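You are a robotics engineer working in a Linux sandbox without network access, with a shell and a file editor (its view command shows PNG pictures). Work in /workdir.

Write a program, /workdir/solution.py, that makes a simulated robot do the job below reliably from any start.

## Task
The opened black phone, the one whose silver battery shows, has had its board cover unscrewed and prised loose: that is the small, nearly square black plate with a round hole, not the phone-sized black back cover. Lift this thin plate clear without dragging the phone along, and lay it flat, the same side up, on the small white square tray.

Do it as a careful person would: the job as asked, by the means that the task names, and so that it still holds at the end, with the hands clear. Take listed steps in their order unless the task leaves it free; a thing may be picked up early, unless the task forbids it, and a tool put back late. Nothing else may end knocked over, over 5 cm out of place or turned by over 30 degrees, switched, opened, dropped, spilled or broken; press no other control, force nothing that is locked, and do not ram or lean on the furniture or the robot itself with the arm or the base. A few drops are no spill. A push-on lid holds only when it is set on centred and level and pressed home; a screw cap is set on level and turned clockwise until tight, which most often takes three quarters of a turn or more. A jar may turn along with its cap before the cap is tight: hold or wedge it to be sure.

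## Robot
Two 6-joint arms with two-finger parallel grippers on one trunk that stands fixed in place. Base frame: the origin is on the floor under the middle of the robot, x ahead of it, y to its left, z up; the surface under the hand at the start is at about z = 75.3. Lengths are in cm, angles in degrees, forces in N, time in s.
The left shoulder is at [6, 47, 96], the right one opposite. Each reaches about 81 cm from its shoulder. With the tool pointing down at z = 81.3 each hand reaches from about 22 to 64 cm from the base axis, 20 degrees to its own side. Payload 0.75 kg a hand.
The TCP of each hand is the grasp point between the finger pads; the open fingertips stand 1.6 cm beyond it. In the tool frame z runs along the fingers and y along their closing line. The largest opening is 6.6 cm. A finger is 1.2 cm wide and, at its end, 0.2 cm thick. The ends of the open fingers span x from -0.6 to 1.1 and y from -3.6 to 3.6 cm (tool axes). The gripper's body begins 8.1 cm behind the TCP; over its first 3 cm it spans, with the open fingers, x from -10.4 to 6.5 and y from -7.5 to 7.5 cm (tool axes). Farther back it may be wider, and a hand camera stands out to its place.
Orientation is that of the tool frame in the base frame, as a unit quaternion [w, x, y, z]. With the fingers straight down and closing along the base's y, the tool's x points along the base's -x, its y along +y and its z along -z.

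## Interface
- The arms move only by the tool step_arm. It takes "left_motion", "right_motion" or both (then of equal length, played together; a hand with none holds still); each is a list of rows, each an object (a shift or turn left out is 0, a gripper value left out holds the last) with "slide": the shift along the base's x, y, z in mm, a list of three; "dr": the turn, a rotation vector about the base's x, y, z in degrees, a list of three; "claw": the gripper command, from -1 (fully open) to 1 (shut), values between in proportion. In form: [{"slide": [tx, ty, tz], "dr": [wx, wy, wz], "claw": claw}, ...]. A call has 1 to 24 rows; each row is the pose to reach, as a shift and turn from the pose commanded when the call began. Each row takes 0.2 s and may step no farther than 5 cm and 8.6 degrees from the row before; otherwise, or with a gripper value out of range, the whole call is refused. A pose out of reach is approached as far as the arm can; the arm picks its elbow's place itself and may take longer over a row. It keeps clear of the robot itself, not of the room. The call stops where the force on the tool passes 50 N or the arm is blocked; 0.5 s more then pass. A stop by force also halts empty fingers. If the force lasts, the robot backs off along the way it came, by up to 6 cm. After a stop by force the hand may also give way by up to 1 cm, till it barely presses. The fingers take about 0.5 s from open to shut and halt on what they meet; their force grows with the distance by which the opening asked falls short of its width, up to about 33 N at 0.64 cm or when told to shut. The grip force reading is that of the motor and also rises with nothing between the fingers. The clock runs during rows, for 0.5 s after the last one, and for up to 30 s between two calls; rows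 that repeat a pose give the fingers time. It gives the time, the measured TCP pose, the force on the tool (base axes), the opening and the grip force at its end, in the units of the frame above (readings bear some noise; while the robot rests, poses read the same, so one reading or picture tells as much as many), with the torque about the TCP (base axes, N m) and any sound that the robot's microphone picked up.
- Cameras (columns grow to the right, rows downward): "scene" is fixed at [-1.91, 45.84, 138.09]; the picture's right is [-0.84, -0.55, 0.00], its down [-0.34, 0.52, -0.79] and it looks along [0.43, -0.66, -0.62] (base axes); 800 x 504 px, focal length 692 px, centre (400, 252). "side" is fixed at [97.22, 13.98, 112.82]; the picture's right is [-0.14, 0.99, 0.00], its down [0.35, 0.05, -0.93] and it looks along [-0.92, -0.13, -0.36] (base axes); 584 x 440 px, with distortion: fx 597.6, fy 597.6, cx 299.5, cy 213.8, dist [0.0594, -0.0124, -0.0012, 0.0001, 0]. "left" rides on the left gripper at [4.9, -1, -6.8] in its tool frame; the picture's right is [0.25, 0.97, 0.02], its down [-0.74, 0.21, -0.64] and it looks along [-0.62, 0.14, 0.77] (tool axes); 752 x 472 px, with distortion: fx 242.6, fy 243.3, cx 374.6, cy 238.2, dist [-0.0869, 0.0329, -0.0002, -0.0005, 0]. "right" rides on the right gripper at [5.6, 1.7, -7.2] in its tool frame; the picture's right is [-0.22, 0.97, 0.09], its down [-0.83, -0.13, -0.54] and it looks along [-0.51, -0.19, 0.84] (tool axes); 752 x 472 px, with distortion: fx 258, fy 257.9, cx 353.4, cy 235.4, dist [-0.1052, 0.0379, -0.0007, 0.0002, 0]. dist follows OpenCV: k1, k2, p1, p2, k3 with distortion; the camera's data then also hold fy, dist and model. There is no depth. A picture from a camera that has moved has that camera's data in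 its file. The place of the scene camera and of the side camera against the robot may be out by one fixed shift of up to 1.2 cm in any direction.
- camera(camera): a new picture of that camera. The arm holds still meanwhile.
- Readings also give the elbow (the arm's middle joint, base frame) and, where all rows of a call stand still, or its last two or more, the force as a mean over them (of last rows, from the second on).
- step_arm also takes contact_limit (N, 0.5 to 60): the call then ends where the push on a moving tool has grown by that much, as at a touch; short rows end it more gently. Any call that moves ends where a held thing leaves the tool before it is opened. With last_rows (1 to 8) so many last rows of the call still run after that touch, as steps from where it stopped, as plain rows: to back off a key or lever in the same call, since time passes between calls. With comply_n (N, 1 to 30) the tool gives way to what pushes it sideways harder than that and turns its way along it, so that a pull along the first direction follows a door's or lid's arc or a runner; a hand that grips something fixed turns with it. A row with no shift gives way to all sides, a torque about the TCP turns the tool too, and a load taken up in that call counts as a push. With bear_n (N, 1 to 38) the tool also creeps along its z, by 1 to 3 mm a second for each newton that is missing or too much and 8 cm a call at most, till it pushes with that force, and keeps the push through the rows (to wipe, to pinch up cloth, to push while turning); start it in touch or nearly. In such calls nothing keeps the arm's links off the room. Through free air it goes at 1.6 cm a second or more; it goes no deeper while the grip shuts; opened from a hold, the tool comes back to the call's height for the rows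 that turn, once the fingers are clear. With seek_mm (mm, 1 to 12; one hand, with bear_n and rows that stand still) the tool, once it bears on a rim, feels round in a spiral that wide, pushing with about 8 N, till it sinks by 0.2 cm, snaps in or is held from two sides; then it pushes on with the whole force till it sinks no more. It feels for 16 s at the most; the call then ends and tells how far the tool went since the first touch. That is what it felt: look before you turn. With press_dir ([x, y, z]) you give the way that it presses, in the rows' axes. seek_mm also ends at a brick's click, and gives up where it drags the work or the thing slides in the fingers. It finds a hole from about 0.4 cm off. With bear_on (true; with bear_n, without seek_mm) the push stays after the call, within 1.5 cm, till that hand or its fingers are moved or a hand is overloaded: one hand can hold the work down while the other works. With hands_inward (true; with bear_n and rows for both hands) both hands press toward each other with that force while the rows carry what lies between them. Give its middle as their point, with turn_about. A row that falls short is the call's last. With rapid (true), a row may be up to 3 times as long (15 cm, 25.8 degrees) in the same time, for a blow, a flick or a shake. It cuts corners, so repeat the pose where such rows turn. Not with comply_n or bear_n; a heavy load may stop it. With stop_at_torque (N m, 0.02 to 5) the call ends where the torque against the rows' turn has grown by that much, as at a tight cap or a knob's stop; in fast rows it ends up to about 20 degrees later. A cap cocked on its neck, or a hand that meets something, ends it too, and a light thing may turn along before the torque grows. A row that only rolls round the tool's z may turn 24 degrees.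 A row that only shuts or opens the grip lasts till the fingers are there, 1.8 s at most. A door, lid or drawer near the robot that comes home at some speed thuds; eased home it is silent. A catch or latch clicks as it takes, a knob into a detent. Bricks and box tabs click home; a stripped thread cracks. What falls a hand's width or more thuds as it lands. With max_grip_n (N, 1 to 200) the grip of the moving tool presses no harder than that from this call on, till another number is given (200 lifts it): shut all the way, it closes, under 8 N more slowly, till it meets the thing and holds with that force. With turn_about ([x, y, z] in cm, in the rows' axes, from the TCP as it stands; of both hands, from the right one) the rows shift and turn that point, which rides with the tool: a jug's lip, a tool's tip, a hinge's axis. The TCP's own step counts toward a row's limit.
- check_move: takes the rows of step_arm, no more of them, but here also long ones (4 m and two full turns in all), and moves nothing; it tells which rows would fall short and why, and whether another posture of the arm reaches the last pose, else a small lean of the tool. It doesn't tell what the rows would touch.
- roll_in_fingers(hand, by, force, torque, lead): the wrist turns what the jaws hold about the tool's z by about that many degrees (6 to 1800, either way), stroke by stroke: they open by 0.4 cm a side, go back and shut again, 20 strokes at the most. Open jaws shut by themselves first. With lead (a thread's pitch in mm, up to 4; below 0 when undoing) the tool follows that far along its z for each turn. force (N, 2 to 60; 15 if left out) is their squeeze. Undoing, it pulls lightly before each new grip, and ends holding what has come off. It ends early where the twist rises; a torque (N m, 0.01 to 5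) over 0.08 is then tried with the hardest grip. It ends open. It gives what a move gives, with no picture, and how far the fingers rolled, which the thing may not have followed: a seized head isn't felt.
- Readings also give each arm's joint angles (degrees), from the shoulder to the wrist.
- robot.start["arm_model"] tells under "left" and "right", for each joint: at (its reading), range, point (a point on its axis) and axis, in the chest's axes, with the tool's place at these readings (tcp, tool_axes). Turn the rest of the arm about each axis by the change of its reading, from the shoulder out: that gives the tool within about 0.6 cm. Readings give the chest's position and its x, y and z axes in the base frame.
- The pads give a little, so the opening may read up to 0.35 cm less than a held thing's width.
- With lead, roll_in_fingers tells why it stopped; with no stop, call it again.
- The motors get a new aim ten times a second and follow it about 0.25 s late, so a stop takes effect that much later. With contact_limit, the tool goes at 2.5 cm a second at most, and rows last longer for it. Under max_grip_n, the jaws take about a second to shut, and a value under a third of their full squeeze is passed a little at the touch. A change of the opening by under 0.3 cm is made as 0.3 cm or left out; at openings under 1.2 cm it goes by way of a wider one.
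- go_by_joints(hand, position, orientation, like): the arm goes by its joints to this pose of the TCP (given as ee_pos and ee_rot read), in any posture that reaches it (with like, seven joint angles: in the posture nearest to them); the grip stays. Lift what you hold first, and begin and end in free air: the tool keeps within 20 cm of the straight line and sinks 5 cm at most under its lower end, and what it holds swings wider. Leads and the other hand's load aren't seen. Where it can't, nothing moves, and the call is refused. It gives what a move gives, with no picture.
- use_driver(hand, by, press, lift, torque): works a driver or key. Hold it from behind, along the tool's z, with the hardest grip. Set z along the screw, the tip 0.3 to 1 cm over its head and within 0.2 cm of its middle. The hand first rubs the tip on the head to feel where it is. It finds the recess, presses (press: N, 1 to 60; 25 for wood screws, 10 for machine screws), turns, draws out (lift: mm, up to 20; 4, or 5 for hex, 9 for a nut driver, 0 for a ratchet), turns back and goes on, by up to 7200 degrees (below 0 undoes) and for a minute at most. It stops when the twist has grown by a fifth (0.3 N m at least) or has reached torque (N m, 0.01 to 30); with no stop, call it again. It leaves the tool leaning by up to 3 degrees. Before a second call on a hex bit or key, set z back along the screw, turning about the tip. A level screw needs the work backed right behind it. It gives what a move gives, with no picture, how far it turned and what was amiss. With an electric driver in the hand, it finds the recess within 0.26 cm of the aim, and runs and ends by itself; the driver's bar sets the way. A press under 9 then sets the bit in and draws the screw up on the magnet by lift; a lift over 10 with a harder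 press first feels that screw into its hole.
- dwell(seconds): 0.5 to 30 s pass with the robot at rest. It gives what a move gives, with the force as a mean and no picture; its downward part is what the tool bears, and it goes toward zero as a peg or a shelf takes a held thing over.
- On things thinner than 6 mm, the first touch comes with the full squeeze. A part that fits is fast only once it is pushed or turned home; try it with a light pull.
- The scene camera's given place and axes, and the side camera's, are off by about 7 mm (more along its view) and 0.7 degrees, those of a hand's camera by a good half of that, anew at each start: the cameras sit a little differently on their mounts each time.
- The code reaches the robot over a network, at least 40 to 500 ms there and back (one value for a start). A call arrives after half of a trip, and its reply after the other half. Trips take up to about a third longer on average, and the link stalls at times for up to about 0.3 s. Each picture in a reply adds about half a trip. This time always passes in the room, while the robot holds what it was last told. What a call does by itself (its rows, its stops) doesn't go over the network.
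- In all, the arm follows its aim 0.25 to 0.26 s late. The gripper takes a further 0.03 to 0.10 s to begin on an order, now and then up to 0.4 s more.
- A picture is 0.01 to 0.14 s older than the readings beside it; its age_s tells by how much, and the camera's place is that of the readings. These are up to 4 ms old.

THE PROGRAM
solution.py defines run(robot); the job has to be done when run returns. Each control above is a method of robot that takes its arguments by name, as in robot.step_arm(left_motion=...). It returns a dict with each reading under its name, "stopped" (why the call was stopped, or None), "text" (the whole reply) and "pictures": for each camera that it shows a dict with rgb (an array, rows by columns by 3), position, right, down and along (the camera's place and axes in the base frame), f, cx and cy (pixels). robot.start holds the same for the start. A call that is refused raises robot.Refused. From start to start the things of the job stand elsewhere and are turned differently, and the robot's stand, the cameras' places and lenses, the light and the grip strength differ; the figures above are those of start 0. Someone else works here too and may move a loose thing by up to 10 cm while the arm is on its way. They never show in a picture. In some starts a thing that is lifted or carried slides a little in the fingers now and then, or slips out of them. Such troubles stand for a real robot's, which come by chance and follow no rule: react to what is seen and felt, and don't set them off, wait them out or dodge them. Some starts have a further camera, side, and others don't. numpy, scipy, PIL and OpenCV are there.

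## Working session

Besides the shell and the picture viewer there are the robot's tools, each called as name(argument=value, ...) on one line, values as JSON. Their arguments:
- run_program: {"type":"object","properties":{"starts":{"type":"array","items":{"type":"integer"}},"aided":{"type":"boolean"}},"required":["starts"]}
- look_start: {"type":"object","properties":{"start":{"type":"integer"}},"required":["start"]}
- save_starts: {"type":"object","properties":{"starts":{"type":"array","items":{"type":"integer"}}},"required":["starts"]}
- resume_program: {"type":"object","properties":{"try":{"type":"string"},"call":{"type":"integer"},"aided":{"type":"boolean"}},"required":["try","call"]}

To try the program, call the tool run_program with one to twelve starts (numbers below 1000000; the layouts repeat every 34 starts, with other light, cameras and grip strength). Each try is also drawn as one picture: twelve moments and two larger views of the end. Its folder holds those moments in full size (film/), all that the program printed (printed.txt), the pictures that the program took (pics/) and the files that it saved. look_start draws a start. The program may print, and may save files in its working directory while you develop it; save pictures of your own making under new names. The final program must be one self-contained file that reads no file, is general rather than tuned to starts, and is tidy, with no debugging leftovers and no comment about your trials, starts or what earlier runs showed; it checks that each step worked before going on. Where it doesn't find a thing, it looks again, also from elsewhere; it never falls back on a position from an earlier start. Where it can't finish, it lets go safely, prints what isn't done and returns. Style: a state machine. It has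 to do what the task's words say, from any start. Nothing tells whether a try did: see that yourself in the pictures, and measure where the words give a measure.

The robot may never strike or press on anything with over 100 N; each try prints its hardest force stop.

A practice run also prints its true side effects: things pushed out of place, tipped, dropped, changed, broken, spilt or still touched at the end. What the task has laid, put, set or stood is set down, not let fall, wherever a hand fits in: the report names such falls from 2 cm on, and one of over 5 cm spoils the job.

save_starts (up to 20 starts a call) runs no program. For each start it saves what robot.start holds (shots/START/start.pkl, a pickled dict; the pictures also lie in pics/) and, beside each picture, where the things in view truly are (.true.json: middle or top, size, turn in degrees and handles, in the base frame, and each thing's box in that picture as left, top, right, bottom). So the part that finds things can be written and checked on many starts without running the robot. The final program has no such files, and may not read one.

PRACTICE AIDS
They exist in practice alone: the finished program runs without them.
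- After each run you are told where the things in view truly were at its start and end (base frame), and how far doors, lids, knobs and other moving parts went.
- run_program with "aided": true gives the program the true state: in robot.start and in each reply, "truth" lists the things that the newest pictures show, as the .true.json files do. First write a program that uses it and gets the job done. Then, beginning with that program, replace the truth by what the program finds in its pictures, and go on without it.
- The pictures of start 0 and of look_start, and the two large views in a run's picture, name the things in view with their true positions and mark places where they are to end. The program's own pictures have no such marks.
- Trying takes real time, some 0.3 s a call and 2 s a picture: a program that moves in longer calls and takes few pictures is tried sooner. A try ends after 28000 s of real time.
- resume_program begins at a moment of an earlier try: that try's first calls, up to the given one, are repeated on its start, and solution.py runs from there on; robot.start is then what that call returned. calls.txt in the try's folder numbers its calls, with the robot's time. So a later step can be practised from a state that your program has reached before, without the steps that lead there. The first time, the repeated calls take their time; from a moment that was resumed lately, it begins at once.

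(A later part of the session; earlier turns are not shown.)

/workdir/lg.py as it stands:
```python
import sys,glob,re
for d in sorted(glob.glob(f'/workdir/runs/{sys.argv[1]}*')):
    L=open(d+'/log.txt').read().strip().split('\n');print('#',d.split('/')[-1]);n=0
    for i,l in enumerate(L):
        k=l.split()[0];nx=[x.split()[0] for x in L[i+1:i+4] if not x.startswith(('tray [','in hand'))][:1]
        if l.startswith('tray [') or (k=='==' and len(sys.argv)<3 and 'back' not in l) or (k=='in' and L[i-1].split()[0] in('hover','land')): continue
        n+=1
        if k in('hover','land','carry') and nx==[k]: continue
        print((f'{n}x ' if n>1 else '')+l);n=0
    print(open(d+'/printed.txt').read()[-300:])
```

```bash
cd /workdir && python3 lg.py 010 | head -c 7000
```

```text
# 010_start15
survey [35.1 3.9 75.8 90. 0.] [36.8 -18. 75.7 111. 0.1] 1.02
grip right 0 0
fingers [-0.14 0.14 -0.45 -0.23 0.02 -0.16] [1. 1.]
seen [34.9 4.4 77.1 88. 3.3]
grip right 0 0
opening 5.78
3x hover 0.82 [0.05 -0.01 -0. -0.09 0.11] [-0.01 0.84 -0.06 0.06 -0.06 -0.14]
5x land -0.06 [-0.03 0.02 0.3 0.1 -0.3] 7.90
pinch 5.21 9.40 [-0.01 0.03 0.07] [-0.13 0.13 -0.03]
label None [34.9 4.6 78.4 89. 1.4]
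tray by None [36.1 -17.3 76. 112. 0.7] 1.19
8x carry [36.1 -17.2 78.6 113. 0.3] 5.21
tray None 0
trouble LostSight()
== back_off 78.50
tray by None None 0
tray by scene None 0.00
tray by side [37.2 -18.5 75.6 112. 0.5] 0.83
2x carry [36.8 -18.6 78. 112. 0.6] 5.21
4x hover 0.68 [-0.14 0.08 0.06 0.16 -0.07] [-0.06 0.8 0.22 -0.19 0. 0.13]
3x land 0.11 [-0.16 0.14 0.14 0.15 -0.22] 9.70
final [0.08 -0.13 0.17] [0.51 1.4 -0.28]
Done: the board cover lies flat on the tray.

# 010_start17
survey [32.8 12.8 75.8 95. 0.] [40.3 -16.5 76.7 11. 0.6] 1.14
grip right 0 22
fingers [-0.21 0.36 -0.01 -0.32 -0.16 0.03] [1. 1.]
seen [33.9 14.8 77.1 90. 2.7]
grip right 0 26
opening 5.71
6x hover 0.54 [0.08 -0. 0. 0.08 -0.16] [0.04 0.58 -0.23 -0.08 0.01 0.25]
4x land -0.07 [-0.01 -0.02 0.14 0.37 -0.13] 5.20
pinch 5.20 8.40 [0.01 0.02 0.07] [-0.24 0.34 -0.27]
label [39.5 14.1 76.9 91. 0.5] [34. 15.2 79.1 90. 1.8]
tray by None None 0
tray by scene [40.3 -16.5 76.7 11. 0.6] 1.18
5x carry [40.7 2.3 78.9 97. 0.3] 5.20
trouble Blocked('stopped in row 7 (right hand): the held thing left the tool; the commanded pose is now the measured one')
== back_off 79.80
seen [41.2 0.5 76.1 98. 1.4]
opening 5.75
6x hover 0.53 [0.01 -0.05 0.23 0.14 0.05] [-0.08 0.71 -0.42 -0.03 0.45 0.09]
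4x land -0.02 [-0.14 0.12 0.27 0.02 -0.39] 7.80
== back_off 108.80
seen [41.3 0.6 76.1 98. 0.1]
opening 5.75
2x hover 0.90 [0.03 -0.03 -0.15 -0.21 -0.03] [0. 0.84 0.13 0.17 -0.28 -0.19]
5x land -0.02 [0.04 -0. -0.36 -0.07 0.05] 11.40
pinch 5.20 8.40 [0.05 0.03 0.04] [-0.33 0.27 -0.1]
tray by None [39.2 -15.7 76. 10. 0.1] 1.09
2x carry [42.2 -1.6 79.4 99. 1.] 5.20
trouble Blocked('stopped in row 6 (right hand): the held thing left the tool; the commanded pose is now the measured one')
== back_off 157.20
seen [42.2 -2. 76. 97. 0.2]
grip right 0 0
fingers [-0.21 0.36 -0.01 -0.3 -0.19 0.06] [1. 1.]
seen [42.1 -1.9 76.2 97. 1.1]
grip right 0 0
opening 5.75
4x hover 0.67 [-0.09 -0.01 0.08 0.31 0.14] [-0.03 0.73 -0.13 -0.12 0.29 -0.13]
4x land -0.06 [-0.09 0.09 0.11 0.21 -0.16] 6.00
pinch 5.20 8.20 [-0.07 0.02 0.08] [-0.07 0.02 -0.16]
in hand [-0.06 0.02 0.09] [0.08 -0. -0.32]
tray by None [39.2 -15.6 76. 10. 0.3] 1.16
6x carry [39.3 -15.6 79.1 -170. 0.9] 5.20
tray None 0
trouble LostSight()
== back_off 232.00
tray by None None 0
tray by scene None 0.00
tray by side [38.5 -14.5 76.5 11. 0.2] 1.14
2x carry [38.2 -14.8 78.4 -169. 0.8] 5.20
tray None 0
trouble LostSight()
== back_off 237.80
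tray by None None 0
tray by scene [40.3 -16.5 76.7 11. 0.8] 0.96
2x carry [40.1 -16.4 78.7 -169. 0.6] 5.20
tray None 0
trouble LostSight()
== back_off 242.30
tray by None None 0
tray by scene None 0.00
tray by side [38.7 -14.7 76.3 11. 0.3] 1.10
2x carry [39. -14.9 78.7 -169. 0.3] 5.20
3x hover 0.74 [0.13 0.08 0.17 -0.31 -0.12] [-0.01 0.9 0.06 0.02 0.32 0.11]
3x land 0.17 [0.11 0.03 0.13 -0.3 -0.23] 10.70
final [0.19 0.07 0.47] [0.85 0.91 -179.72]
Done: the board cover lies flat on the tray.

# 010_start3
survey [39.5 9.2 75.8 85. 0.] [36. -12.9 77.3 113. 0.3] 1.12
grip right 0 22
fingers [-1. -0.21 0.45 0.29 -0.03 -0.07] [1. 1.]
seen [41.4 9.4 76.7 84. 1.]
grip right 0 24
opening 5.73
3x hover 0.68 [-0.14 -0.05 -0.09 0.65 -0.07] [-0. 0.59 -0.14 -0.5 0.49 0.34]
4x land -0.05 [-0.19 0.02 -0.22 0.95 0.05] 7.10
pinch 5.23 8.10 [-0.18 0.02 0.06] [-0.36 0.58 -0.44]
in hand [-0.18 0.02 0.05] [-0.15 0.64 -0.46]
label [47.4 8.2 76.3 85. 0.] [42. 9.6 78.4 84. 1.1]
tray by None None 0
tray by scene [35.9 -12.9 77.2 113. 0.2] 1.17
7x carry [38.5 -8.1 78.7 109. 0.5] 5.23
trouble Blocked('stopped in row 6 (right hand): the held thing left the tool; the commanded pose is now the measured one')
== back_off 72.60
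seen [37.2 -10.6 76.3 111. 0.5]
opening 5.77
13x hover 0.39 [0.12 0.06 0.2 -0.09 0.04] [0.1 0.54 -0.1 0.1 0.19 0.08]
5x land -0.30 [0.16 0.14 -0. 0.1 0.45] 15.00
== back_off 117.40
seen [37.2 -10.5 76.2 112. 0.4]
opening 5.77
3x hover 0.64 [-0.03 0.03 0.23 0.31 -0.15] [0.05 0.78 -0.1 -0.42 0.19 0.61]
5x land -0.29 [-0.05 -0.08 -0.16 -0. -0.08] 12.70
pinch 5.23 8.20 [0.01 0.02 0.29] [-0.68 0.32 -0.63]
in hand [0.01 0.02 0.29] [-0.65 -0.19 -0.64]
in hand [0. -0. 0.29] [-0.6 -0.17 -0.01]
tray by None [36.2 -12.9 75.8 113. 0.2] 1.06
2x carry [36.4 -12.5 79. 113. 1.] 5.23
in hand [-0.01 -0. 0.21] [-0.82 2.13 0.]
tray None 0
trouble LostSight()
== back_off 166.20
in hand [0. 0. 0.21] [-0.91 2.19 0.02]
tray by None None 0
tray by scene None 0.00
tray by side [35.6 -12.2 76. 113. 0.1] 0.91
carry [36.1 -12.7 78.5 113. 0.5] 5.23
in hand [0. -0. 0.21] [-0.9 2.19 0.01]
tray None 0
trouble LostSight()
== back_off 166.20
in hand [-0. 0. 0.21] [-0.92 2.15 0.03]
tray by None None 0
tray by scene None 0.00
tray by side [35.6 -12.2 76. 112. 0.] 0.92
carry [36.1 -12.7 78.5 113. 0.5] 5.23
in hand [0. -0. 0.21] [-0.89 2.16 0.01]
tray None 0
trouble LostSight()
== back_off 166.20
in hand [0. -0. 0.21] [-0.9 2.18 0.02]
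tray by None None 0
tray by scene None 0.00
tray by side [35.5 -12.2 76. 112. 0.1] 0.91
carry [36.1 -12.7 78.5 113. 0.5] 5.23
in hand [-0. 0. 0.21] [-0.84 2.18 -0.01]
tray None 0
trouble LostSight()
== back_off 166.20
in hand [0. -0. 0.21] [-0.88 2.17 0.03]
tray by None None 0
tray by scene None 0.00
tray by side [35.6 -12.2 76. 112. 0.1] 0.91
carry [36.1 -12.7 78.5 113. 0.5] 5.23
in hand [0. 0. 0.21] [-0.92 2.21 0.03]
tray None 0
trouble LostSight()
== back_off 166.20
in hand [-0. -0. 0.21] [-0.91 2.16 0.02]
tray by None None 0
tray by scene None 0.00
tray by side [35.5 -12.2 76. 113. 0.1] 0.91
carry [36.1 -12.7 78.5 113. 0.5] 5.23
in hand [-0. -0. 0.21] [-0.93 2.16 0.01]
tray None 0
trouble LostSight()
== back_off 166.20
in hand [0. 0. 0.21] [-0.95 2.19 0.02]
tray by None None 0
tray by scene None 0.00
tray by side [35.5 -12.2 76. 113. 0.1] 0.91
carry [36.1 -12.7 78.5 113. 0.5] 5.23
in hand [-0. 0. 0.2] [-0.88 2.22 0.02]
tray None 0
trouble LostSight()
== back_off 166.20
in hand [-0. -0. 0.2] [-0.9 2.18 0.01]
tray by None None 0
tray by scene None 0.00
tray by side [35.5 -12.2 76. 112. 0.1] 0.91
carry [36.1 -12.7 78.5 113. 0.5] 5.23
in hand [-0. 0. 0.2] [-0.88 2.17 0.02]
tray None 0
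trouble LostSight()
== back_off 166.20
in hand [0. 0. 0.21] [-0.93 2.23 0.03]
tray by None None 0
tray by scene None 0.00
tray by side [35.5 -12.2 76. 112. 0.1] 0.91
carry [36.1 -12.7 78.5 113. 0.5] 5.23
in hand [-0. -0. 0.2] [-0.85 2.18 0.]
tray None 0
trouble LostSight()
== back_off 166.20
in hand [0. 0. 0.2] [-0.86 2.2 0.01]
tray by None None 0
tray by scene None 0.00
tray by side [35.6 -12.2 76. 112. 0.1] 0.91
carry [36.1 -12.7 78.5 113. 0.5] 5.23
in hand [0. -0. 0.21] [-0.83 2
```

```bash
cd /workdir && ls && wc -l src/*.py && cat build.sh && cat dev_tail.txt && cat src/a_head.py
```

```text
__pycache__
ba.py
ba2.py
ba3.py
build.sh
core.py
core_old.py
covertop.npy
dev_tail.txt
devlib.txt
ed.py
exp_head.txt
fing.py
fing2.py
geo.py
lg.py
off.py
pics
poses0.pkl
poses1.pkl
runs
sheet.py
short.py
shots
solution.py
src
start0
t1.py
t2.py
t3.py
t4.pkl
t4.py
t5.py
t6.py
t_coarse.py
t_j.py
t_marks.py
tools_tab.py
v
   71 src/a_head.py
  307 src/b_vision.py
   64 src/c_find.py
  167 src/d_arm.py
   51 src/e_plan.py
  362 src/f_job.py
 1022 total
cd /workdir; cat src/*.py > core.py; cat dev_tail.txt >> core.py


np.set_printoptions(precision=2,suppress=True,linewidth=200)
def log(*a):
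    import re
    with open('log.txt','a') as f: f.write(re.sub(r' +',' ',' '.join('%.2f'%x if isinstance(x,float) else str(x) for x in a)).replace('[ ','[').replace(' ]',']')+'\n')
def show(p): return None if p is None else np.r_[p[:3,3].round(1),round(yaw_of(p)),round(tilt_of(p),1)]
"""Lift the loose board cover off the opened phone and lay it on the white tray.

The plate is pinched across its short side with the very ends of the fingers.
The arm's readings are too coarse for that, so every fine move is steered by the
hand camera, which sees fingertips, plate, battery and tray in the same picture.
The hand leans about its closing line as far as the arm's reach demands.

Lengths are in cm and angles in degrees. A pose is a 4 x 4 matrix.
"""
import collections
import itertools

import cv2
import numpy as np
from numpy.linalg import inv, norm
from scipy.ndimage import map_coordinates, maximum_filter
from scipy.optimize import least_squares
from scipy.spatial.transform import Rotation

UP = np.array([0.0, 0.0, 1.0])
DESK_GUESS = 75.3                 # only where the search begins; the cameras measure the height
PLATE_SIZE = (6.72, 5.25)
PLATE_THICKNESS = 0.12
LABEL_SIZE = (5.2, 6.05)          # the silver face of the battery
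LABEL_BESIDE_PLATE = (-0.5, -6.19)
TRAY_SIZE = (7.8, 8.9)
SEAT_HEIGHT = 0.85                # of the plate on the phone, over the desk
WORKSPACE = (32, 100)             # half sizes of the searched part of the desk

# What shows on the plate's upper face, in the plate's frame (the battery lies toward -y):
# x, y, z, half size, and shapes (x offset, y offset, width, height or None if round, brightness).
SCREW_HOLE = [(0, 0, 0.38, None, 0.45), (0, 0, 0.22, None, 0.1)]
MARKS = [
    (-0.12, -1.36, 0.02, 0.8, [(0, 0, 1.27, None, 1), (-0.66, 0, 0.2, 0.45, 1),
                               (0.03, 0, 0.52, 0.48, 0.25), (0.03, -0.07, 0.48, 0.32, 0.85)]),
    (-2.075, -1.24, 0.04, 0.33, [(0, 0, 0.41, 0.32, 0.9)]),
    (-1.515, -1.515, 0.04, 0.48, [(0, 0, 0.35, 0.76, 0.65)]),
    (-2.18, 2.23, 0.02, 0.36, [(x, 0, 0.15, 0.41, 0.8) for x in (-0.12, 0.12)]),
    (1.91, 2.23, 0.02, 0.45, [(x, 0, 0.15, 0.41, 0.8) for x in (-0.25, 0, 0.25)]),
    (0.275, 1.57, 0.0, 0.25, [(0, 0, 0.2, None, 0.7)]),
    (0.76, -2.215, 0.0, 0.3, [(0, 0.09, 0.15, 0.17, 0.5), (0, -0.07, 0.3, 0.17, 0.5)]),
    (-2.06, 0.77, 0.055, 0.48, [(0, 0, 0.82, None, 0.1), (0, 0, 0.6, None, 0.38)]),
    (-2.06, -0.32, 0.055, 0.38, [(0, 0, 0.62, None, 0.1), (0, 0, 0.47, None, 0.42)]),
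    (-2.80, 2.265, 0.0, 0.28, SCREW_HOLE),
    (0.37, 2.265, 0.0, 0.28, SCREW_HOLE),
    (2.755, 2.265, 0.0, 0.28, SCREW_HOLE),
    (2.76, 0.43, 0.0, 0.28, SCREW_HOLE),
    (2.96, -2.30, 0.0, 0.28, SCREW_HOLE),
    (0.18, -2.30, 0.0, 0.28, SCREW_HOLE),
    (-2.99, -2.30, 0.0, 0.28, SCREW_HOLE),
    (-3.0, 0.43, 0.0, 0.28, SCREW_HOLE),
]
RING = np.array(MARKS[0][:2])
BLACK = 0.22

TIP_X = (0.88, -0.18)             # the corners of a fingertip, in the tool frame
TIP_Z = 1.6
# The outer corners of the hand's body, in the tool frame.
HAND = [(x, side * y, z) for side in (-1, 1) for x, y, z in
        [(-8.7, 2.2, -10), (-10.4, 2.2, -12.2), (-2.7, 7.5, -8.1), (2.7, 7.5, -8.1), (-3, 5, -5), (6.5, 3, -6.5)]]
DECK_FRONT, DECK_TOP = 17.5, 84.6  # the slab that the arms stand on
REACH = 58.7                      # from shoulder to wrist, with the elbow still bent
SHOULDER = np.eye(6)[1]
PARKED = np.array([0, -17, 110, 0, 87, 0])

OPEN_TO_TAKE, PINCH, OPEN_TO_LEAVE = 5.75, 4.7, 5.7
RECESS = 2.74                     # where a fingertip fits between the plate and the phone's rim
PINCH_FORCE = 10
CARRY_HEIGHT = 2.6                # over the desk
HOVER = 0.6
MAX_VISITS = 20
```

```bash
cd /workdir && cat src/b_vision.py
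```

```text
# ---------------------------------------------------------------- geometry

def frame(rotation=np.eye(3), origin=(0, 0, 0)):
    pose = np.eye(4)
    pose[:3, :3], pose[:3, 3] = rotation, origin
    return pose


def turn(vector):
    return Rotation.from_rotvec(vector, degrees=True).as_matrix()


def turn_vector(rotation):
    return Rotation.from_matrix(rotation[:3, :3]).as_rotvec(degrees=True)


def flat(x, y, z=0.0, yaw=0.0):
    return frame(turn(UP * yaw), (x, y, z))


def apply(pose, points):
    return np.asarray(points, float) @ pose[:3, :3].T + pose[:3, 3]


def unit(vectors):
    return vectors / norm(vectors, axis=-1, keepdims=True)


def yaw_of(pose):
    return np.degrees(np.arctan2(pose[1, 0], pose[0, 0]))


def tilt_of(pose):
    return np.degrees(np.arccos(np.clip(pose[2, 2], -1, 1)))


def wrap(angle, period=360.0):
    return (angle + period / 2) % period - period / 2


def grid(half_x, half_y, per_cm):
    """Points of the plane z = 0, rows along y and columns along x."""
    nx, ny = round(half_x * per_cm), round(half_y * per_cm)
    x, y = np.meshgrid(np.arange(-nx, nx + 1), np.arange(-ny, ny + 1))
    return np.stack([x, y, 0 * x], -1) / per_cm


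# ---------------------------------------------------------------- vision

def blur(image, sigma):
    return cv2.GaussianBlur(np.float32(image), (0, 0), sigma)


def sample(image, pixels):
    """The image at these (column, row) places; NaN outside it."""
    return map_coordinates(image, [pixels[..., 1], pixels[..., 0]], order=1, cval=np.nan)


def peaks(score, spacing, count):
    """(row, column) of the highest local maxima."""
    spots = np.argwhere((score == maximum_filter(score, spacing)) & (score > 0))
    return spots[np.argsort(-score[tuple(spots.T)])[:count]]


class View:
    """One picture and its camera, which stands at `pose` or else where the picture says."""

    def __init__(self, picture, pose=None):
        self.grey = np.float32(picture["rgb"]).mean(2)
        axes = Rotation.from_matrix(np.transpose([picture["right"], picture["down"], picture["along"]]))
        self.pose = frame(axes.as_matrix(), picture["position"]) if pose is None else pose
        self.focal = np.array([picture["f"], picture.get("fy", picture["f"])])
        self.centre = np.array([picture["cx"], picture["cy"]]) - 0.5
        self.distortion = picture.get("dist", (0, 0, 0, 0, 0))

    def pixels(self, points):
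        seen = apply(inv(self.pose), points)
        depth = np.maximum(seen[..., 2], 1e-3)
        x, y = seen[..., 0] / depth, seen[..., 1] / depth
        k1, k2, p1, p2, k3 = self.distortion
        r2 = x * x + y * y
        radial = 1 + r2 * (k1 + r2 * (k2 + r2 * k3))
        bent = np.stack([x * radial + 2 * p1 * x * y + p2 * (r2 + 2 * x * x),
                         y * radial + p1 * (r2 + 2 * y * y) + 2 * p2 * x * y], -1)
        in_lens = r2 < 2 * np.sum((self.centre / self.focal) ** 2)
        return np.where(in_lens[..., None], bent * self.focal + self.centre, -99.0)

    def pixels_per_cm(self, point):
        return self.focal[0] / max(apply(inv(self.pose), point)[2], 3.0)

    def hide(self, polygon):
        """Mark what lies within these pixels as unseen."""
        cv2.fillPoly(self.grey, [np.int32(np.rint(polygon))], np.nan)

    def top_view(self, plane, half_x, half_y, per_cm):
        """The picture redrawn as seen square on to a plane; NaN where it shows nothing."""
        shrink = self.pixels_per_cm(plane[:3, 3]) / per_cm
        smooth = blur(self.grey, np.clip(0.4 * shrink, 0.3, 2.0))
        return sample(smooth, self.pixels(apply(plane, grid(half_x, half_y, per_cm))))


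def draw_plate(points, on_phone=False):
    """How bright the plate, and the battery beside it, are at points of the plate's frame."""
    shapes = [(x + dx, y + dy, *rest) for x, y, _, _, parts in MARKS for dx, dy, *rest in parts]
    if on_phone:
        shapes.append((*LABEL_BESIDE_PLATE, *LABEL_SIZE, 1))
    image = np.full(points.shape[:-1], BLACK, np.float32)
    pixel = points[0, 1, 0] - points[0, 0, 0]
    for x, y, width, height, brightness in shapes:
        dx, dy = abs(points[..., 0] - x), abs(points[..., 1] - y)
        inside = width / 2 - np.hypot(dx, dy) if height is None else np.minimum(width / 2 - dx, height / 2 - dy)
        image += np.clip(0.5 + inside / pixel, 0, 1) * (brightness - image)
    return image


def search_plate(view, plane, reach, on_phone):
    """Rough poses of the plate within reach of the plane's origin, as (score, pose, scale), best first."""
    per_cm, reach = 8, np.broadcast_to(reach, 2)
    top = view.top_view(plane, *reach, per_cm)
    filled = np.nan_to_num(top, nan=255.0)
    radius = norm(grid(1.2, 1.2, per_cm), axis=-1)
    ring, around = [cv2.filter2D(filled, -1, np.float32(mask / mask.sum()))
                    for mask in (radius < 0.55, (radius > 0.85) & (radius < 1.2))]
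    points = grid(3.1, 3.9, per_cm) + (0, -1.5, 0) if on_phone else grid(3.1, 2.45, per_cm)
    pattern = blur(draw_plate(points, on_phone), 1.5)[::2, ::2].ravel()
    offsets = (points[::2, ::2, :2] - RING).reshape(-1, 2)
    trials = list(itertools.product(range(0, 360, 5), (0.9, 1.0, 1.1)))
    spread = np.array([offsets @ turn(UP * yaw)[:2, :2].T * size * per_cm for yaw, size in trials])
    smooth, found = blur(top, 1.1), []
    for row, column in peaks((ring - 1.4 * around) / (ring + 30), 9, 25):
        seen = sample(smooth, spread + (column, row))
        shown = np.isfinite(seen)
        count = shown.sum(1, keepdims=True) + 1e-6
        a, b = [(v - (v * shown).sum(1, keepdims=True) / count) * shown for v in (np.nan_to_num(seen), pattern)]
        score = (a * b).sum(1) / (norm(a, axis=1) * norm(b, axis=1) + 1e-6) * (shown.mean(1) > 0.9)
        yaw, size = trials[score.argmax()]
        pose = plane @ flat(*np.array([column, row]) / per_cm - reach, 0, yaw)
        found.append((score.max(), pose @ flat(*-RING), size))
    return sorted(found, key=lambda item: -item[0])


def solve_pose(pose, misfit, up, slack):
    """The pose near `pose` with the least pixel misfit and a z within about `slack` degrees of `up`."""
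    def moved(change):
        return pose @ frame(turn(10 * change[3:]), change[:3])

    def residuals(change):
        trial = moved(change)
        error = misfit(trial).ravel()
        softened = np.sign(error) * np.sqrt(np.log1p((error / 0.4) ** 2))
        return np.r_[softened, np.degrees(np.cross(trial[:3, 2], up)) / slack, change[:3] / 5]

    return moved(least_squares(residuals, np.zeros(6), max_nfev=40).x)


def fit_plate(view, pose, up=UP, slack=4.0):
    """The plate's exact pose from the marks on its face, or None if too few of them match."""
    per_cm, half = 30, 4.5
    drawing = draw_plate(grid(half, half, per_cm))
    for play in (15, 7, 4):
        sharpness = view.pixels_per_cm(pose[:3, 3])
        pattern = blur(drawing, 0.9 * per_cm / sharpness)
        top = np.nan_to_num(view.top_view(pose, half, half, per_cm))
        marks, seen = [], []
        for x, y, z, size, _ in MARKS:
            column, row, n = round((x + half) * per_cm), round((y + half) * per_cm), round(size * per_cm)
            match = cv2.matchTemplate(
                top[row - n - play:row + n + play + 1, column - n - play:column + n + play + 1],
                pattern[row - n:row + n + 1, column - n:column + n + 1], cv2.TM_CCOEFF_NORMED)
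            _, best, _, (i, j) = cv2.minMaxLoc(match)
            if best > 0.6 and 0 < i < 2 * play and 0 < j < 2 * play:
                di, dj = [(c - a) / (2 * (2 * b - a - c) + 1e-9)
                          for a, b, c in (match[j, i - 1:i + 2], match[j - 1:j + 2, i])]
                marks.append((x, y, z))
                seen.append((x + (i + di - play) / per_cm, y + (j + dj - play) / per_cm, 0))
        if len(marks) < 6:
            return None
        seen = view.pixels(apply(pose, seen))
        pose = solve_pose(pose, lambda trial: view.pixels(apply(trial, marks)) - seen, up, slack)
    agreeing = norm(view.pixels(apply(pose, marks)) - seen, axis=1) < 1.2
    fit_plate.info = (marks, seen, agreeing)  #DBG
    return pose if agreeing.sum() >= 7 else None


def search_rectangle(view, plane, reach, size):
    """Rough poses of a bright, even rectangle on a darker ground, as (score, pose), best first."""
    per_cm, reach = 3, np.broadcast_to(reach, 2) + 6
    top = view.top_view(plane, *reach, per_cm)
    shown, top = np.float32(np.isfinite(top)), np.nan_to_num(top)

    def total(image, mask):
        return cv2.filter2D(image, -1, np.float32(mask / mask.sum()), borderType=cv2.BORDER_CONSTANT)

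    points = grid(7.5, 7.5, per_cm)
    yaws, scores = range(0, 180, 9), []
    for yaw in yaws:
        beyond = np.max(abs(points @ turn(UP * yaw))[..., :2] - np.array(size) / 2, axis=-1)
        face, rim, border = beyond < -0.3, (beyond > -0.9) & (beyond < -0.2), (beyond > 0.2) & (beyond < 0.9)
        shares = [total(shown, mask) + 1e-3 for mask in (face, rim, border)]
        mean, inner, outer = [total(top, mask) / share for mask, share in zip((face, rim, border), shares)]
        uneven = np.sqrt(np.maximum(total(top * top, face) / shares[0] - mean * mean, 0))
        scores.append((inner - outer - 0.7 * uneven) / (mean + 40) * np.clip(2 * np.min(shares, 0), 0, 1))
    best, which = np.max(scores, 0), np.argmax(scores, 0)
    return [(best[row, column], plane @ flat(*np.array([column, row]) / per_cm - reach, 0, yaws[which[row, column]]))
            for row, column in peaks(best, 4 * per_cm, 5)]


def find_edges(view, image, points, outward, play, either_way=False):
    """The sharpest fall in brightness within `play` cm of each point, going outward.

    Gives its pixel, the unit direction of the search in the picture, and the brightness before and after it.
    """
    start = view.pixels(points)
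    way = view.pixels(points + 0.01 * outward) - start + 1e-9
    limit = np.clip(norm(way, axis=1) * 100 * play, 2.5, 30)
    way, steps = unit(way), np.arange(-33, 33.01, 0.25)
    profile = sample(image, start[:, None] + steps[:, None] * way[:, None])
    fall = np.nan_to_num(np.roll(profile, 3, 1) - np.roll(profile, -3, 1))
    fall = abs(fall) if either_way else fall
    index = np.where(abs(steps) <= limit[:, None], fall, -1e9).argmax(1)
    rows = np.arange(len(start))
    near = index[:, None] + np.arange(-6, 7)
    weight = np.maximum(fall[rows[:, None], near] - 0.5 * fall[rows, index][:, None], 1e-6)
    offset = (weight * steps[near]).sum(1) / weight.sum(1)
    before, after = np.nan_to_num([profile[rows, index - 9], profile[rows, index + 9]])
    return start + offset[:, None] * way, before * (after > 0), after * (before > 0)


def across(view, points, along):
    """Unit normals, in the picture, of the lines that run through the points in these directions."""
    way = unit(view.pixels(points + 0.01 * along) - view.pixels(points) + 1e-9)
    return np.stack([way[:, 1], -way[:, 0]], -1)


def fit_rectangle(view, pose, size, plays, up=UP, slack=4.0):
    """The exact pose of a bright rectangle, and for each side the shares that match and that are in view."""
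    outward = np.repeat([[1.0, 0, 0], [-1, 0, 0], [0, 1, 0], [0, -1, 0]], 24, axis=0)
    along = np.cross(UP, outward)
    outline = (outward + along * np.tile(np.linspace(-0.86, 0.86, 24), 4)[:, None]) * (*size, 0) / 2
    image = blur(view.grey, 0.6)
    for play in plays:
        points = apply(pose, outline)
        edge, inner, outer = find_edges(view, image, points, outward @ pose[:3, :3].T, play)
        normal = across(view, points, along @ pose[:3, :3].T)
        clear = (inner > 1.3 * outer + 10) & (inner > 0.55 * np.percentile(inner, 85))
        if clear.sum() < 20:
            return pose, np.zeros(4), np.ones(4)

        def misfit(trial):
            return ((view.pixels(apply(trial, outline)) - edge) * normal).sum(1) * clear

        pose = solve_pose(pose, misfit, up, slack)
    return pose, (clear & (abs(misfit(pose)) < 0.8)).reshape(4, -1).mean(1), (inner > 0).reshape(4, -1).mean(1)


def finger_outline(opening):
    """Points on the outline of both fingers' ends and its direction there, in the tool frame."""
    points, along = [], []
    for side in (-1, 1):
        near, far = [np.array([x, side * opening / 2, TIP_Z]) for x in TIP_X]
        for corner, way, steps in ((near, far - near, np.linspace(0.2, 0.8, 12)),
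                                   (far, (-0.327, 0.084 * side, -1), np.linspace(0.25, 3, 20)),
                                   (near, (0.172, 0.515 * side, -1), np.linspace(0.2, 1.5, 16))):
            points += [corner + step * np.array(way) for step in steps]
            along += [way] * len(steps)
    return np.array(points), unit(np.array(along))


def fit_fingers(views, opening):
    """Where the fingers show against where they are read, as a pose in the tool frame, or None.

    The views are of one hand camera, in the tool frame, with the jaws at the same opening.
    """
    points, along = finger_outline(opening)
    camera = views[0]
    normal = across(camera, points, along)
    sight = unit((0, 0, TIP_Z) - camera.pose[:3, 3])
    aside = unit(np.cross((0, 1, 0), sight))
    steps = np.arange(-1.2, 1.21, 0.05)
    shifts = np.array(list(itertools.product(steps, steps, np.arange(-1.5, 1.51, 0.15))))
    shifts = shifts @ np.array([aside, np.cross(sight, aside), sight])
    places = np.rint(camera.pixels(points + shifts[:, None])).astype(int)
    columns, rows = np.moveaxis(np.clip(places, 0, np.array(camera.grey.shape[::-1]) - 1), -1, 0)
    images, score = [blur(view.grey, 0.9) for view in views], 0
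    for image in images:
        down, right = [slope[rows, columns] for slope in np.gradient(image)]
        step = abs(right * normal[:, 0] + down * normal[:, 1])
        score = score + (step / (step + 2 * abs(right * normal[:, 1] - down * normal[:, 0]) + 2)).mean(1)
    rough = points + shifts[score.argmax()]
    sideways = unit(np.cross(along, rough - camera.pose[:3, 3]))
    edge, before, after = map(np.array, zip(*[find_edges(camera, image, rough, sideways, 0.08, True)
                                              for image in images]))
    clear = abs(before - after) > 8

    def offset(change):
        return frame(turn(change[3:]), change[:3])

    def misfit(change):
        return ((camera.pixels(apply(offset(change), points)) - edge) * normal).sum(-1) * clear

    change = least_squares(lambda c: np.r_[misfit(c).ravel(), 2 * c[3:]], np.r_[shifts[score.argmax()], 0, 0, 0],
                           loss="soft_l1", f_scale=0.4).x
    shown = (clear & (abs(misfit(change)) < 0.8)).any(0).reshape(2, -1).mean(1)
    fit_fingers.info = (change, shown)  #DBG
    return offset(change) if shown.min() > 0.7 else None
```

```bash
cd /workdir && cat src/c_find.py src/d_arm.py
```

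```text
def hide_fingers(view, tool, opening):
    points, _ = finger_outline(opening)
    for pixels in view.pixels(apply(tool, points)).reshape(2, -1, 2):
        far, near = pixels[12:32], pixels[32:]
        view.hide([edge[0] + share * (edge[-1] - edge[0])
                   for edge, share in ((near, 20), (near, -0.2), (far, -0.1), (far, 20))])


def hide_plate(view, plate):
    corners = np.array([(1, 1, 0), (1, -1, 0), (-1, -1, 0), (-1, 1, 0)]) * (*PLATE_SIZE, 0) * 0.51
    view.hide(view.pixels(apply(plate, corners)))


def spot_plate(view, plane, reach, on_phone):
    """The plate's rough pose in a distant view, or None."""
    found = search_plate(view, plane, reach, on_phone)
    return found[0][1] if found and found[0][0] > (0.9 if on_phone else 0.75) else None


def find_plate(view, plane, reach):
    """The plate's exact pose in a close view, or None."""
    eye = view.pose[:3, 3]
    for on_phone in (False, True):
        for score, pose, size in search_plate(view, plane, reach, on_phone)[:3]:
            if score > 0.55:
                pose = fit_plate(view, frame(pose[:3, :3], eye + (pose[:3, 3] - eye) / size))
                if pose is not None:
                    return pose
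    return None


def follow_plate(view, guess):
    """The plate's exact pose, at or near where it is expected, or None."""
    pose = fit_plate(view, guess)
    return find_plate(view, guess, 14) if pose is None else pose


def find_label(view, seat):
    """The pose of the battery's face beside the plate's seat, or None if it isn't there."""
    guess = seat @ flat(*LABEL_BESIDE_PLATE, -PLATE_THICKNESS)
    pose, matching, shown = fit_rectangle(view, guess, LABEL_SIZE, (0.6, 0.25, 0.1))
    return pose if matching.sum() > max(1.2, 0.6 * shown.sum()) else None


def rate_tray(view, guess):
    """How much like the tray the thing near this pose is (0 if unlike), and its exact pose."""
    pose, matching, shown = fit_rectangle(view, guess, TRAY_SIZE, (1.0, 0.4, 0.15))
    if matching.sum() < 1.2 or np.sort(matching)[1] < 0.1 or tilt_of(pose) > 9:
        return 0, pose
    seen, expected = [norm(p[:3, 3] - view.pose[:3, 3]) for p in (pose, guess)]
    wrong_size = abs(seen - expected) / (0.06 * expected + 1.5)
    share = matching.sum() / shown.sum()
    return (share > 0.72 and wrong_size < 1) * (share + 0.05 * matching.sum() - 0.2 * wrong_size - tilt_of(pose) / 50), pose


def find_tray(view, plane, reach):
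    """The tray's pose within reach of the plane's origin, or None."""
    guesses = [plane] + [pose for score, pose in search_rectangle(view, plane, reach, TRAY_SIZE) if score > 0.1]
    rating, pose = max((rate_tray(view, guess @ flat(0, 0, 0, yaw)) for guess in guesses for yaw in (0, 90)),
                       key=lambda item: item[0])
    find_tray.info = rating  #DBG
    return pose if rating > 0.72 else None


# ---------------------------------------------------------------- the arms

class Blocked(Exception):
    """A move was cut short."""


class Arm:
    """One arm: its kinematics, its camera, its latest readings and its moves.

    Friction makes the shoulder stand still for several degrees of command whenever it
    reverses, while the other joints follow at once. So moves are made by joints, and
    the shoulder alone takes the hand into and out of touch.
    """

    JOINTS = [0, 1, 3, 4, 5, 6]

    def __init__(self, robot, name):
        self.robot, self.name = robot, name
        model = robot.start["arm_model"][name]
        chest = frame(np.transpose(robot.start["chest axes"]), robot.start["chest position"])
        self.home = np.array(model["at"])[self.JOINTS]
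        self.limits = np.array(model["range"])[self.JOINTS]
        self.pivots = apply(chest, model["point"])[self.JOINTS]
        self.axes = unit(np.array(model["axis"])[self.JOINTS] @ chest[:3, :3].T)
        self.home_pose = chest @ frame(np.transpose(model["tool_axes"]), model["tcp"])
        self.shoulder, self.wrist = self.pivots[1], apply(inv(self.home_pose), self.pivots[4])
        self.full_opening = robot.start[name + "_grip_width"]
        self.skew = np.eye(4)             # how the hand is truly turned against its reading
        self.rising = False               # whether the shoulder last turned upward
        self.read(robot.start)
        self.finger_pictures = [robot.start["pictures"][name]]
        self.mount = self.eye = inv(self.pose) @ View(self.finger_pictures[0]).pose
        self.calibrated = False

    def read(self, reply):
        w, *xyz = reply[self.name + "_ee_rot"]
        self.pose = frame(Rotation.from_quat([*xyz, w]).as_matrix(), reply[self.name + "_ee_pos"]) @ self.skew
        self.joints = np.array(reply[self.name + "_joint angles"])[self.JOINTS]
        self.opening = reply[self.name + "_grip_width"]
        self.reply = reply  #DBG

    def look(self):
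        return View(take_picture(self.robot, self.name), self.pose @ self.eye)

    def look_and_calibrate(self):
        """Look, and place the camera against the fingers that it shows. The jaws must be fully open."""
        self.finger_pictures = self.finger_pictures[-2:] + [take_picture(self.robot, self.name)]
        offset = fit_fingers([View(picture, self.mount) for picture in self.finger_pictures], self.full_opening)
        log("fingers", *fit_fingers.info)  #DBG
        if offset is not None:
            self.eye, self.calibrated = inv(offset) @ self.mount, True
        return View(self.finger_pictures[-1], self.pose @ self.eye)

    def level_by(self, seen):
        """Correct the hand's tilt by a thing just seen that lies flat; gives that thing's corrected pose."""
        righting = Rotation.align_vectors([UP], [seen[:3, 2]])[0].as_rotvec(degrees=True)
        before, change = self.pose, frame(turn(righting @ self.pose[:3, :3]))
        self.skew, self.pose = self.skew @ change, self.pose @ change
        return self.pose @ inv(before) @ seen

    def forward(self, joints, held=np.eye(4)):
        """The pose of the tool, or of a frame that rides with it, and its Jacobian per degree."""
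        chain, axes, pivots = np.eye(4), [], []
        for rotation, axis, pivot in zip(turn(self.axes * (joints - self.home)[:, None]), self.axes, self.pivots):
            axes.append(chain[:3, :3] @ axis)
            pivots.append(apply(chain, pivot))
            chain = chain @ frame(rotation, pivot - rotation @ pivot)
        pose = chain @ self.home_pose @ self.skew @ held
        return pose, np.vstack([np.radians(np.cross(axes, pose[:3, 3] - np.array(pivots))).T, np.transpose(axes)])

    def inverse(self, pose, joints):
        """The joint angles for this pose that lie nearest to the given ones, or None."""
        weight = np.array([1, 1, 1, 0.35, 0.35, 0.35])
        for _ in range(60):
            reached, jacobian = self.forward(joints)
            error = weight * np.r_[pose[:3, 3] - reached[:3, 3], turn_vector(pose @ inv(reached))]
            if norm(error) < 0.02:
                return joints
            step = np.linalg.lstsq(np.vstack([weight[:, None] * jacobian, 0.012 * np.eye(6)]),
                                   np.r_[error, np.zeros(6)], rcond=None)[0]
            joints = joints + step * min(1, 20 / abs(step).max())
        return None

    def posture(self, pose, spare=0.0):
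        """The joint angles for this pose, or None if it is over `spare` cm too far or too near the deck."""
        stretch, corners = apply(pose @ inv(self.skew), self.wrist) - self.shoulder, apply(pose, HAND)
        off_deck = np.maximum(corners[:, 0] - DECK_FRONT, corners[:, 2] - DECK_TOP).min()
        if norm(stretch) > REACH + spare or off_deck < 3 - spare:
            return None
        seed = np.array([np.degrees(np.arctan2(stretch[1], stretch[0])), 35, 80, 0, 50, 0])
        seed[5] = yaw_of(inv(self.forward(seed)[0]) @ pose)
        joints = self.inverse(pose, seed)
        if joints is None or joints[4] < 15 - 5 * spare:
            return None
        joints, margin = wrap(joints), np.array([5, 2, 5, 5, 5, 10]) * (1 - 0.7 * spare)
        return joints if np.all(abs(joints - self.limits.mean(1)) < np.ptp(self.limits, axis=1) / 2 - margin) else None

    def play(self, rows, **options):
        reply = self.robot.step_arm(**{self.name + "_motion": rows}, **options)
        self.read(reply)
        if reply["stopped"]:
            raise Blocked(reply["stopped"])

    def jaws(self, opening):
        claw = float(np.clip(1 - 2 * opening / self.full_opening, -1, 1))
        self.play([{"claw": claw}] * 6, max_grip_n=PINCH_FORCE)

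    def swing(self, change, pace=2.0):
        """Turn the joints evenly by these angles, `pace` degrees a row, and let the arm settle."""
        count = int(norm(change) / pace) + 1
        poses = [self.forward(self.joints + change * min(row / count, 1))[0] for row in range(count + 2)]
        for first in range(0, count, 23):
            origin = poses[first]
            self.play([{"slide": (10 * (pose[:3, 3] - origin[:3, 3])).tolist(),
                        "dr": turn_vector(pose @ inv(origin)).tolist()} for pose in poses[first + 1:first + 24]])

    def lever(self):
        """How far a degree of the shoulder lowers the hand."""
        return -self.forward(self.joints)[1][2, 1]

    def sink(self, depth):
        self.swing(SHOULDER * depth / self.lever(), 0.7)

    def rise(self, height):
        """Raise the hand by the shoulder alone, or lower it, until it has truly moved by about this much."""
        goal, way = self.pose[2, 3] + height, np.sign(height)
        for _ in range(14):
            self.sink(-way * max(0.8 * way * (goal - self.pose[2, 3]), 0.6))
            if way * (goal - self.pose[2, 3]) < 0.3:
                break
        self.rising = height > 0

    def go(self, joints, pace=2.5):
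        """Go to these joint angles without sagging on the way."""
        if joints[1] < self.joints[1] - 0.7 and not self.rising:
            self.rise(0.7)
        self.rising = self.rising and joints[1] < self.joints[1] + 0.5
        self.swing(joints - self.joints, pace)

    def correction(self, held, target):
        """How to bring a frame that rides with the tool onto a target near it.

        Gives its height over the target, the error (shift and turn, in its own axes) that would be left
        after coming down by the shoulder alone, and the joint changes that leave none. Roll and the
        place along the closing line count most; the elbow is spared where they allow.
        """
        offset = inv(self.pose @ held) @ target
        error = np.r_[offset[:3, 3], turn_vector(offset)]
        pose, jacobian = self.forward(self.joints, held)
        jacobian = np.kron(np.eye(2), pose[:3, :3].T) @ jacobian
        weight = 1 / np.array([0.2, 0.03, 0.03, 0.1, 1.0, 0.4])
        change = np.linalg.lstsq(np.vstack([weight[:, None] * jacobian, np.diag([0, 0, 0.5, 0.2, 0.2, 0.2])]),
                                 np.r_[weight * error, np.zeros(6)], rcond=None)[0]
        return -error[2], error - jacobian[:, 1] * error[2] / jacobian[2, 1], change

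    def park(self):
        """Fold the arm away in front of its shoulder."""
        if self.pose[2, 3] < DESK_GUESS + 12:
            self.rise(DESK_GUESS + 14 - self.pose[2, 3])
        if norm(PARKED - self.joints) > 10:
            self.swing(PARKED - self.joints, 2.5)


def take_picture(robot, camera):
    return robot.camera(camera=camera)["pictures"][camera]
```

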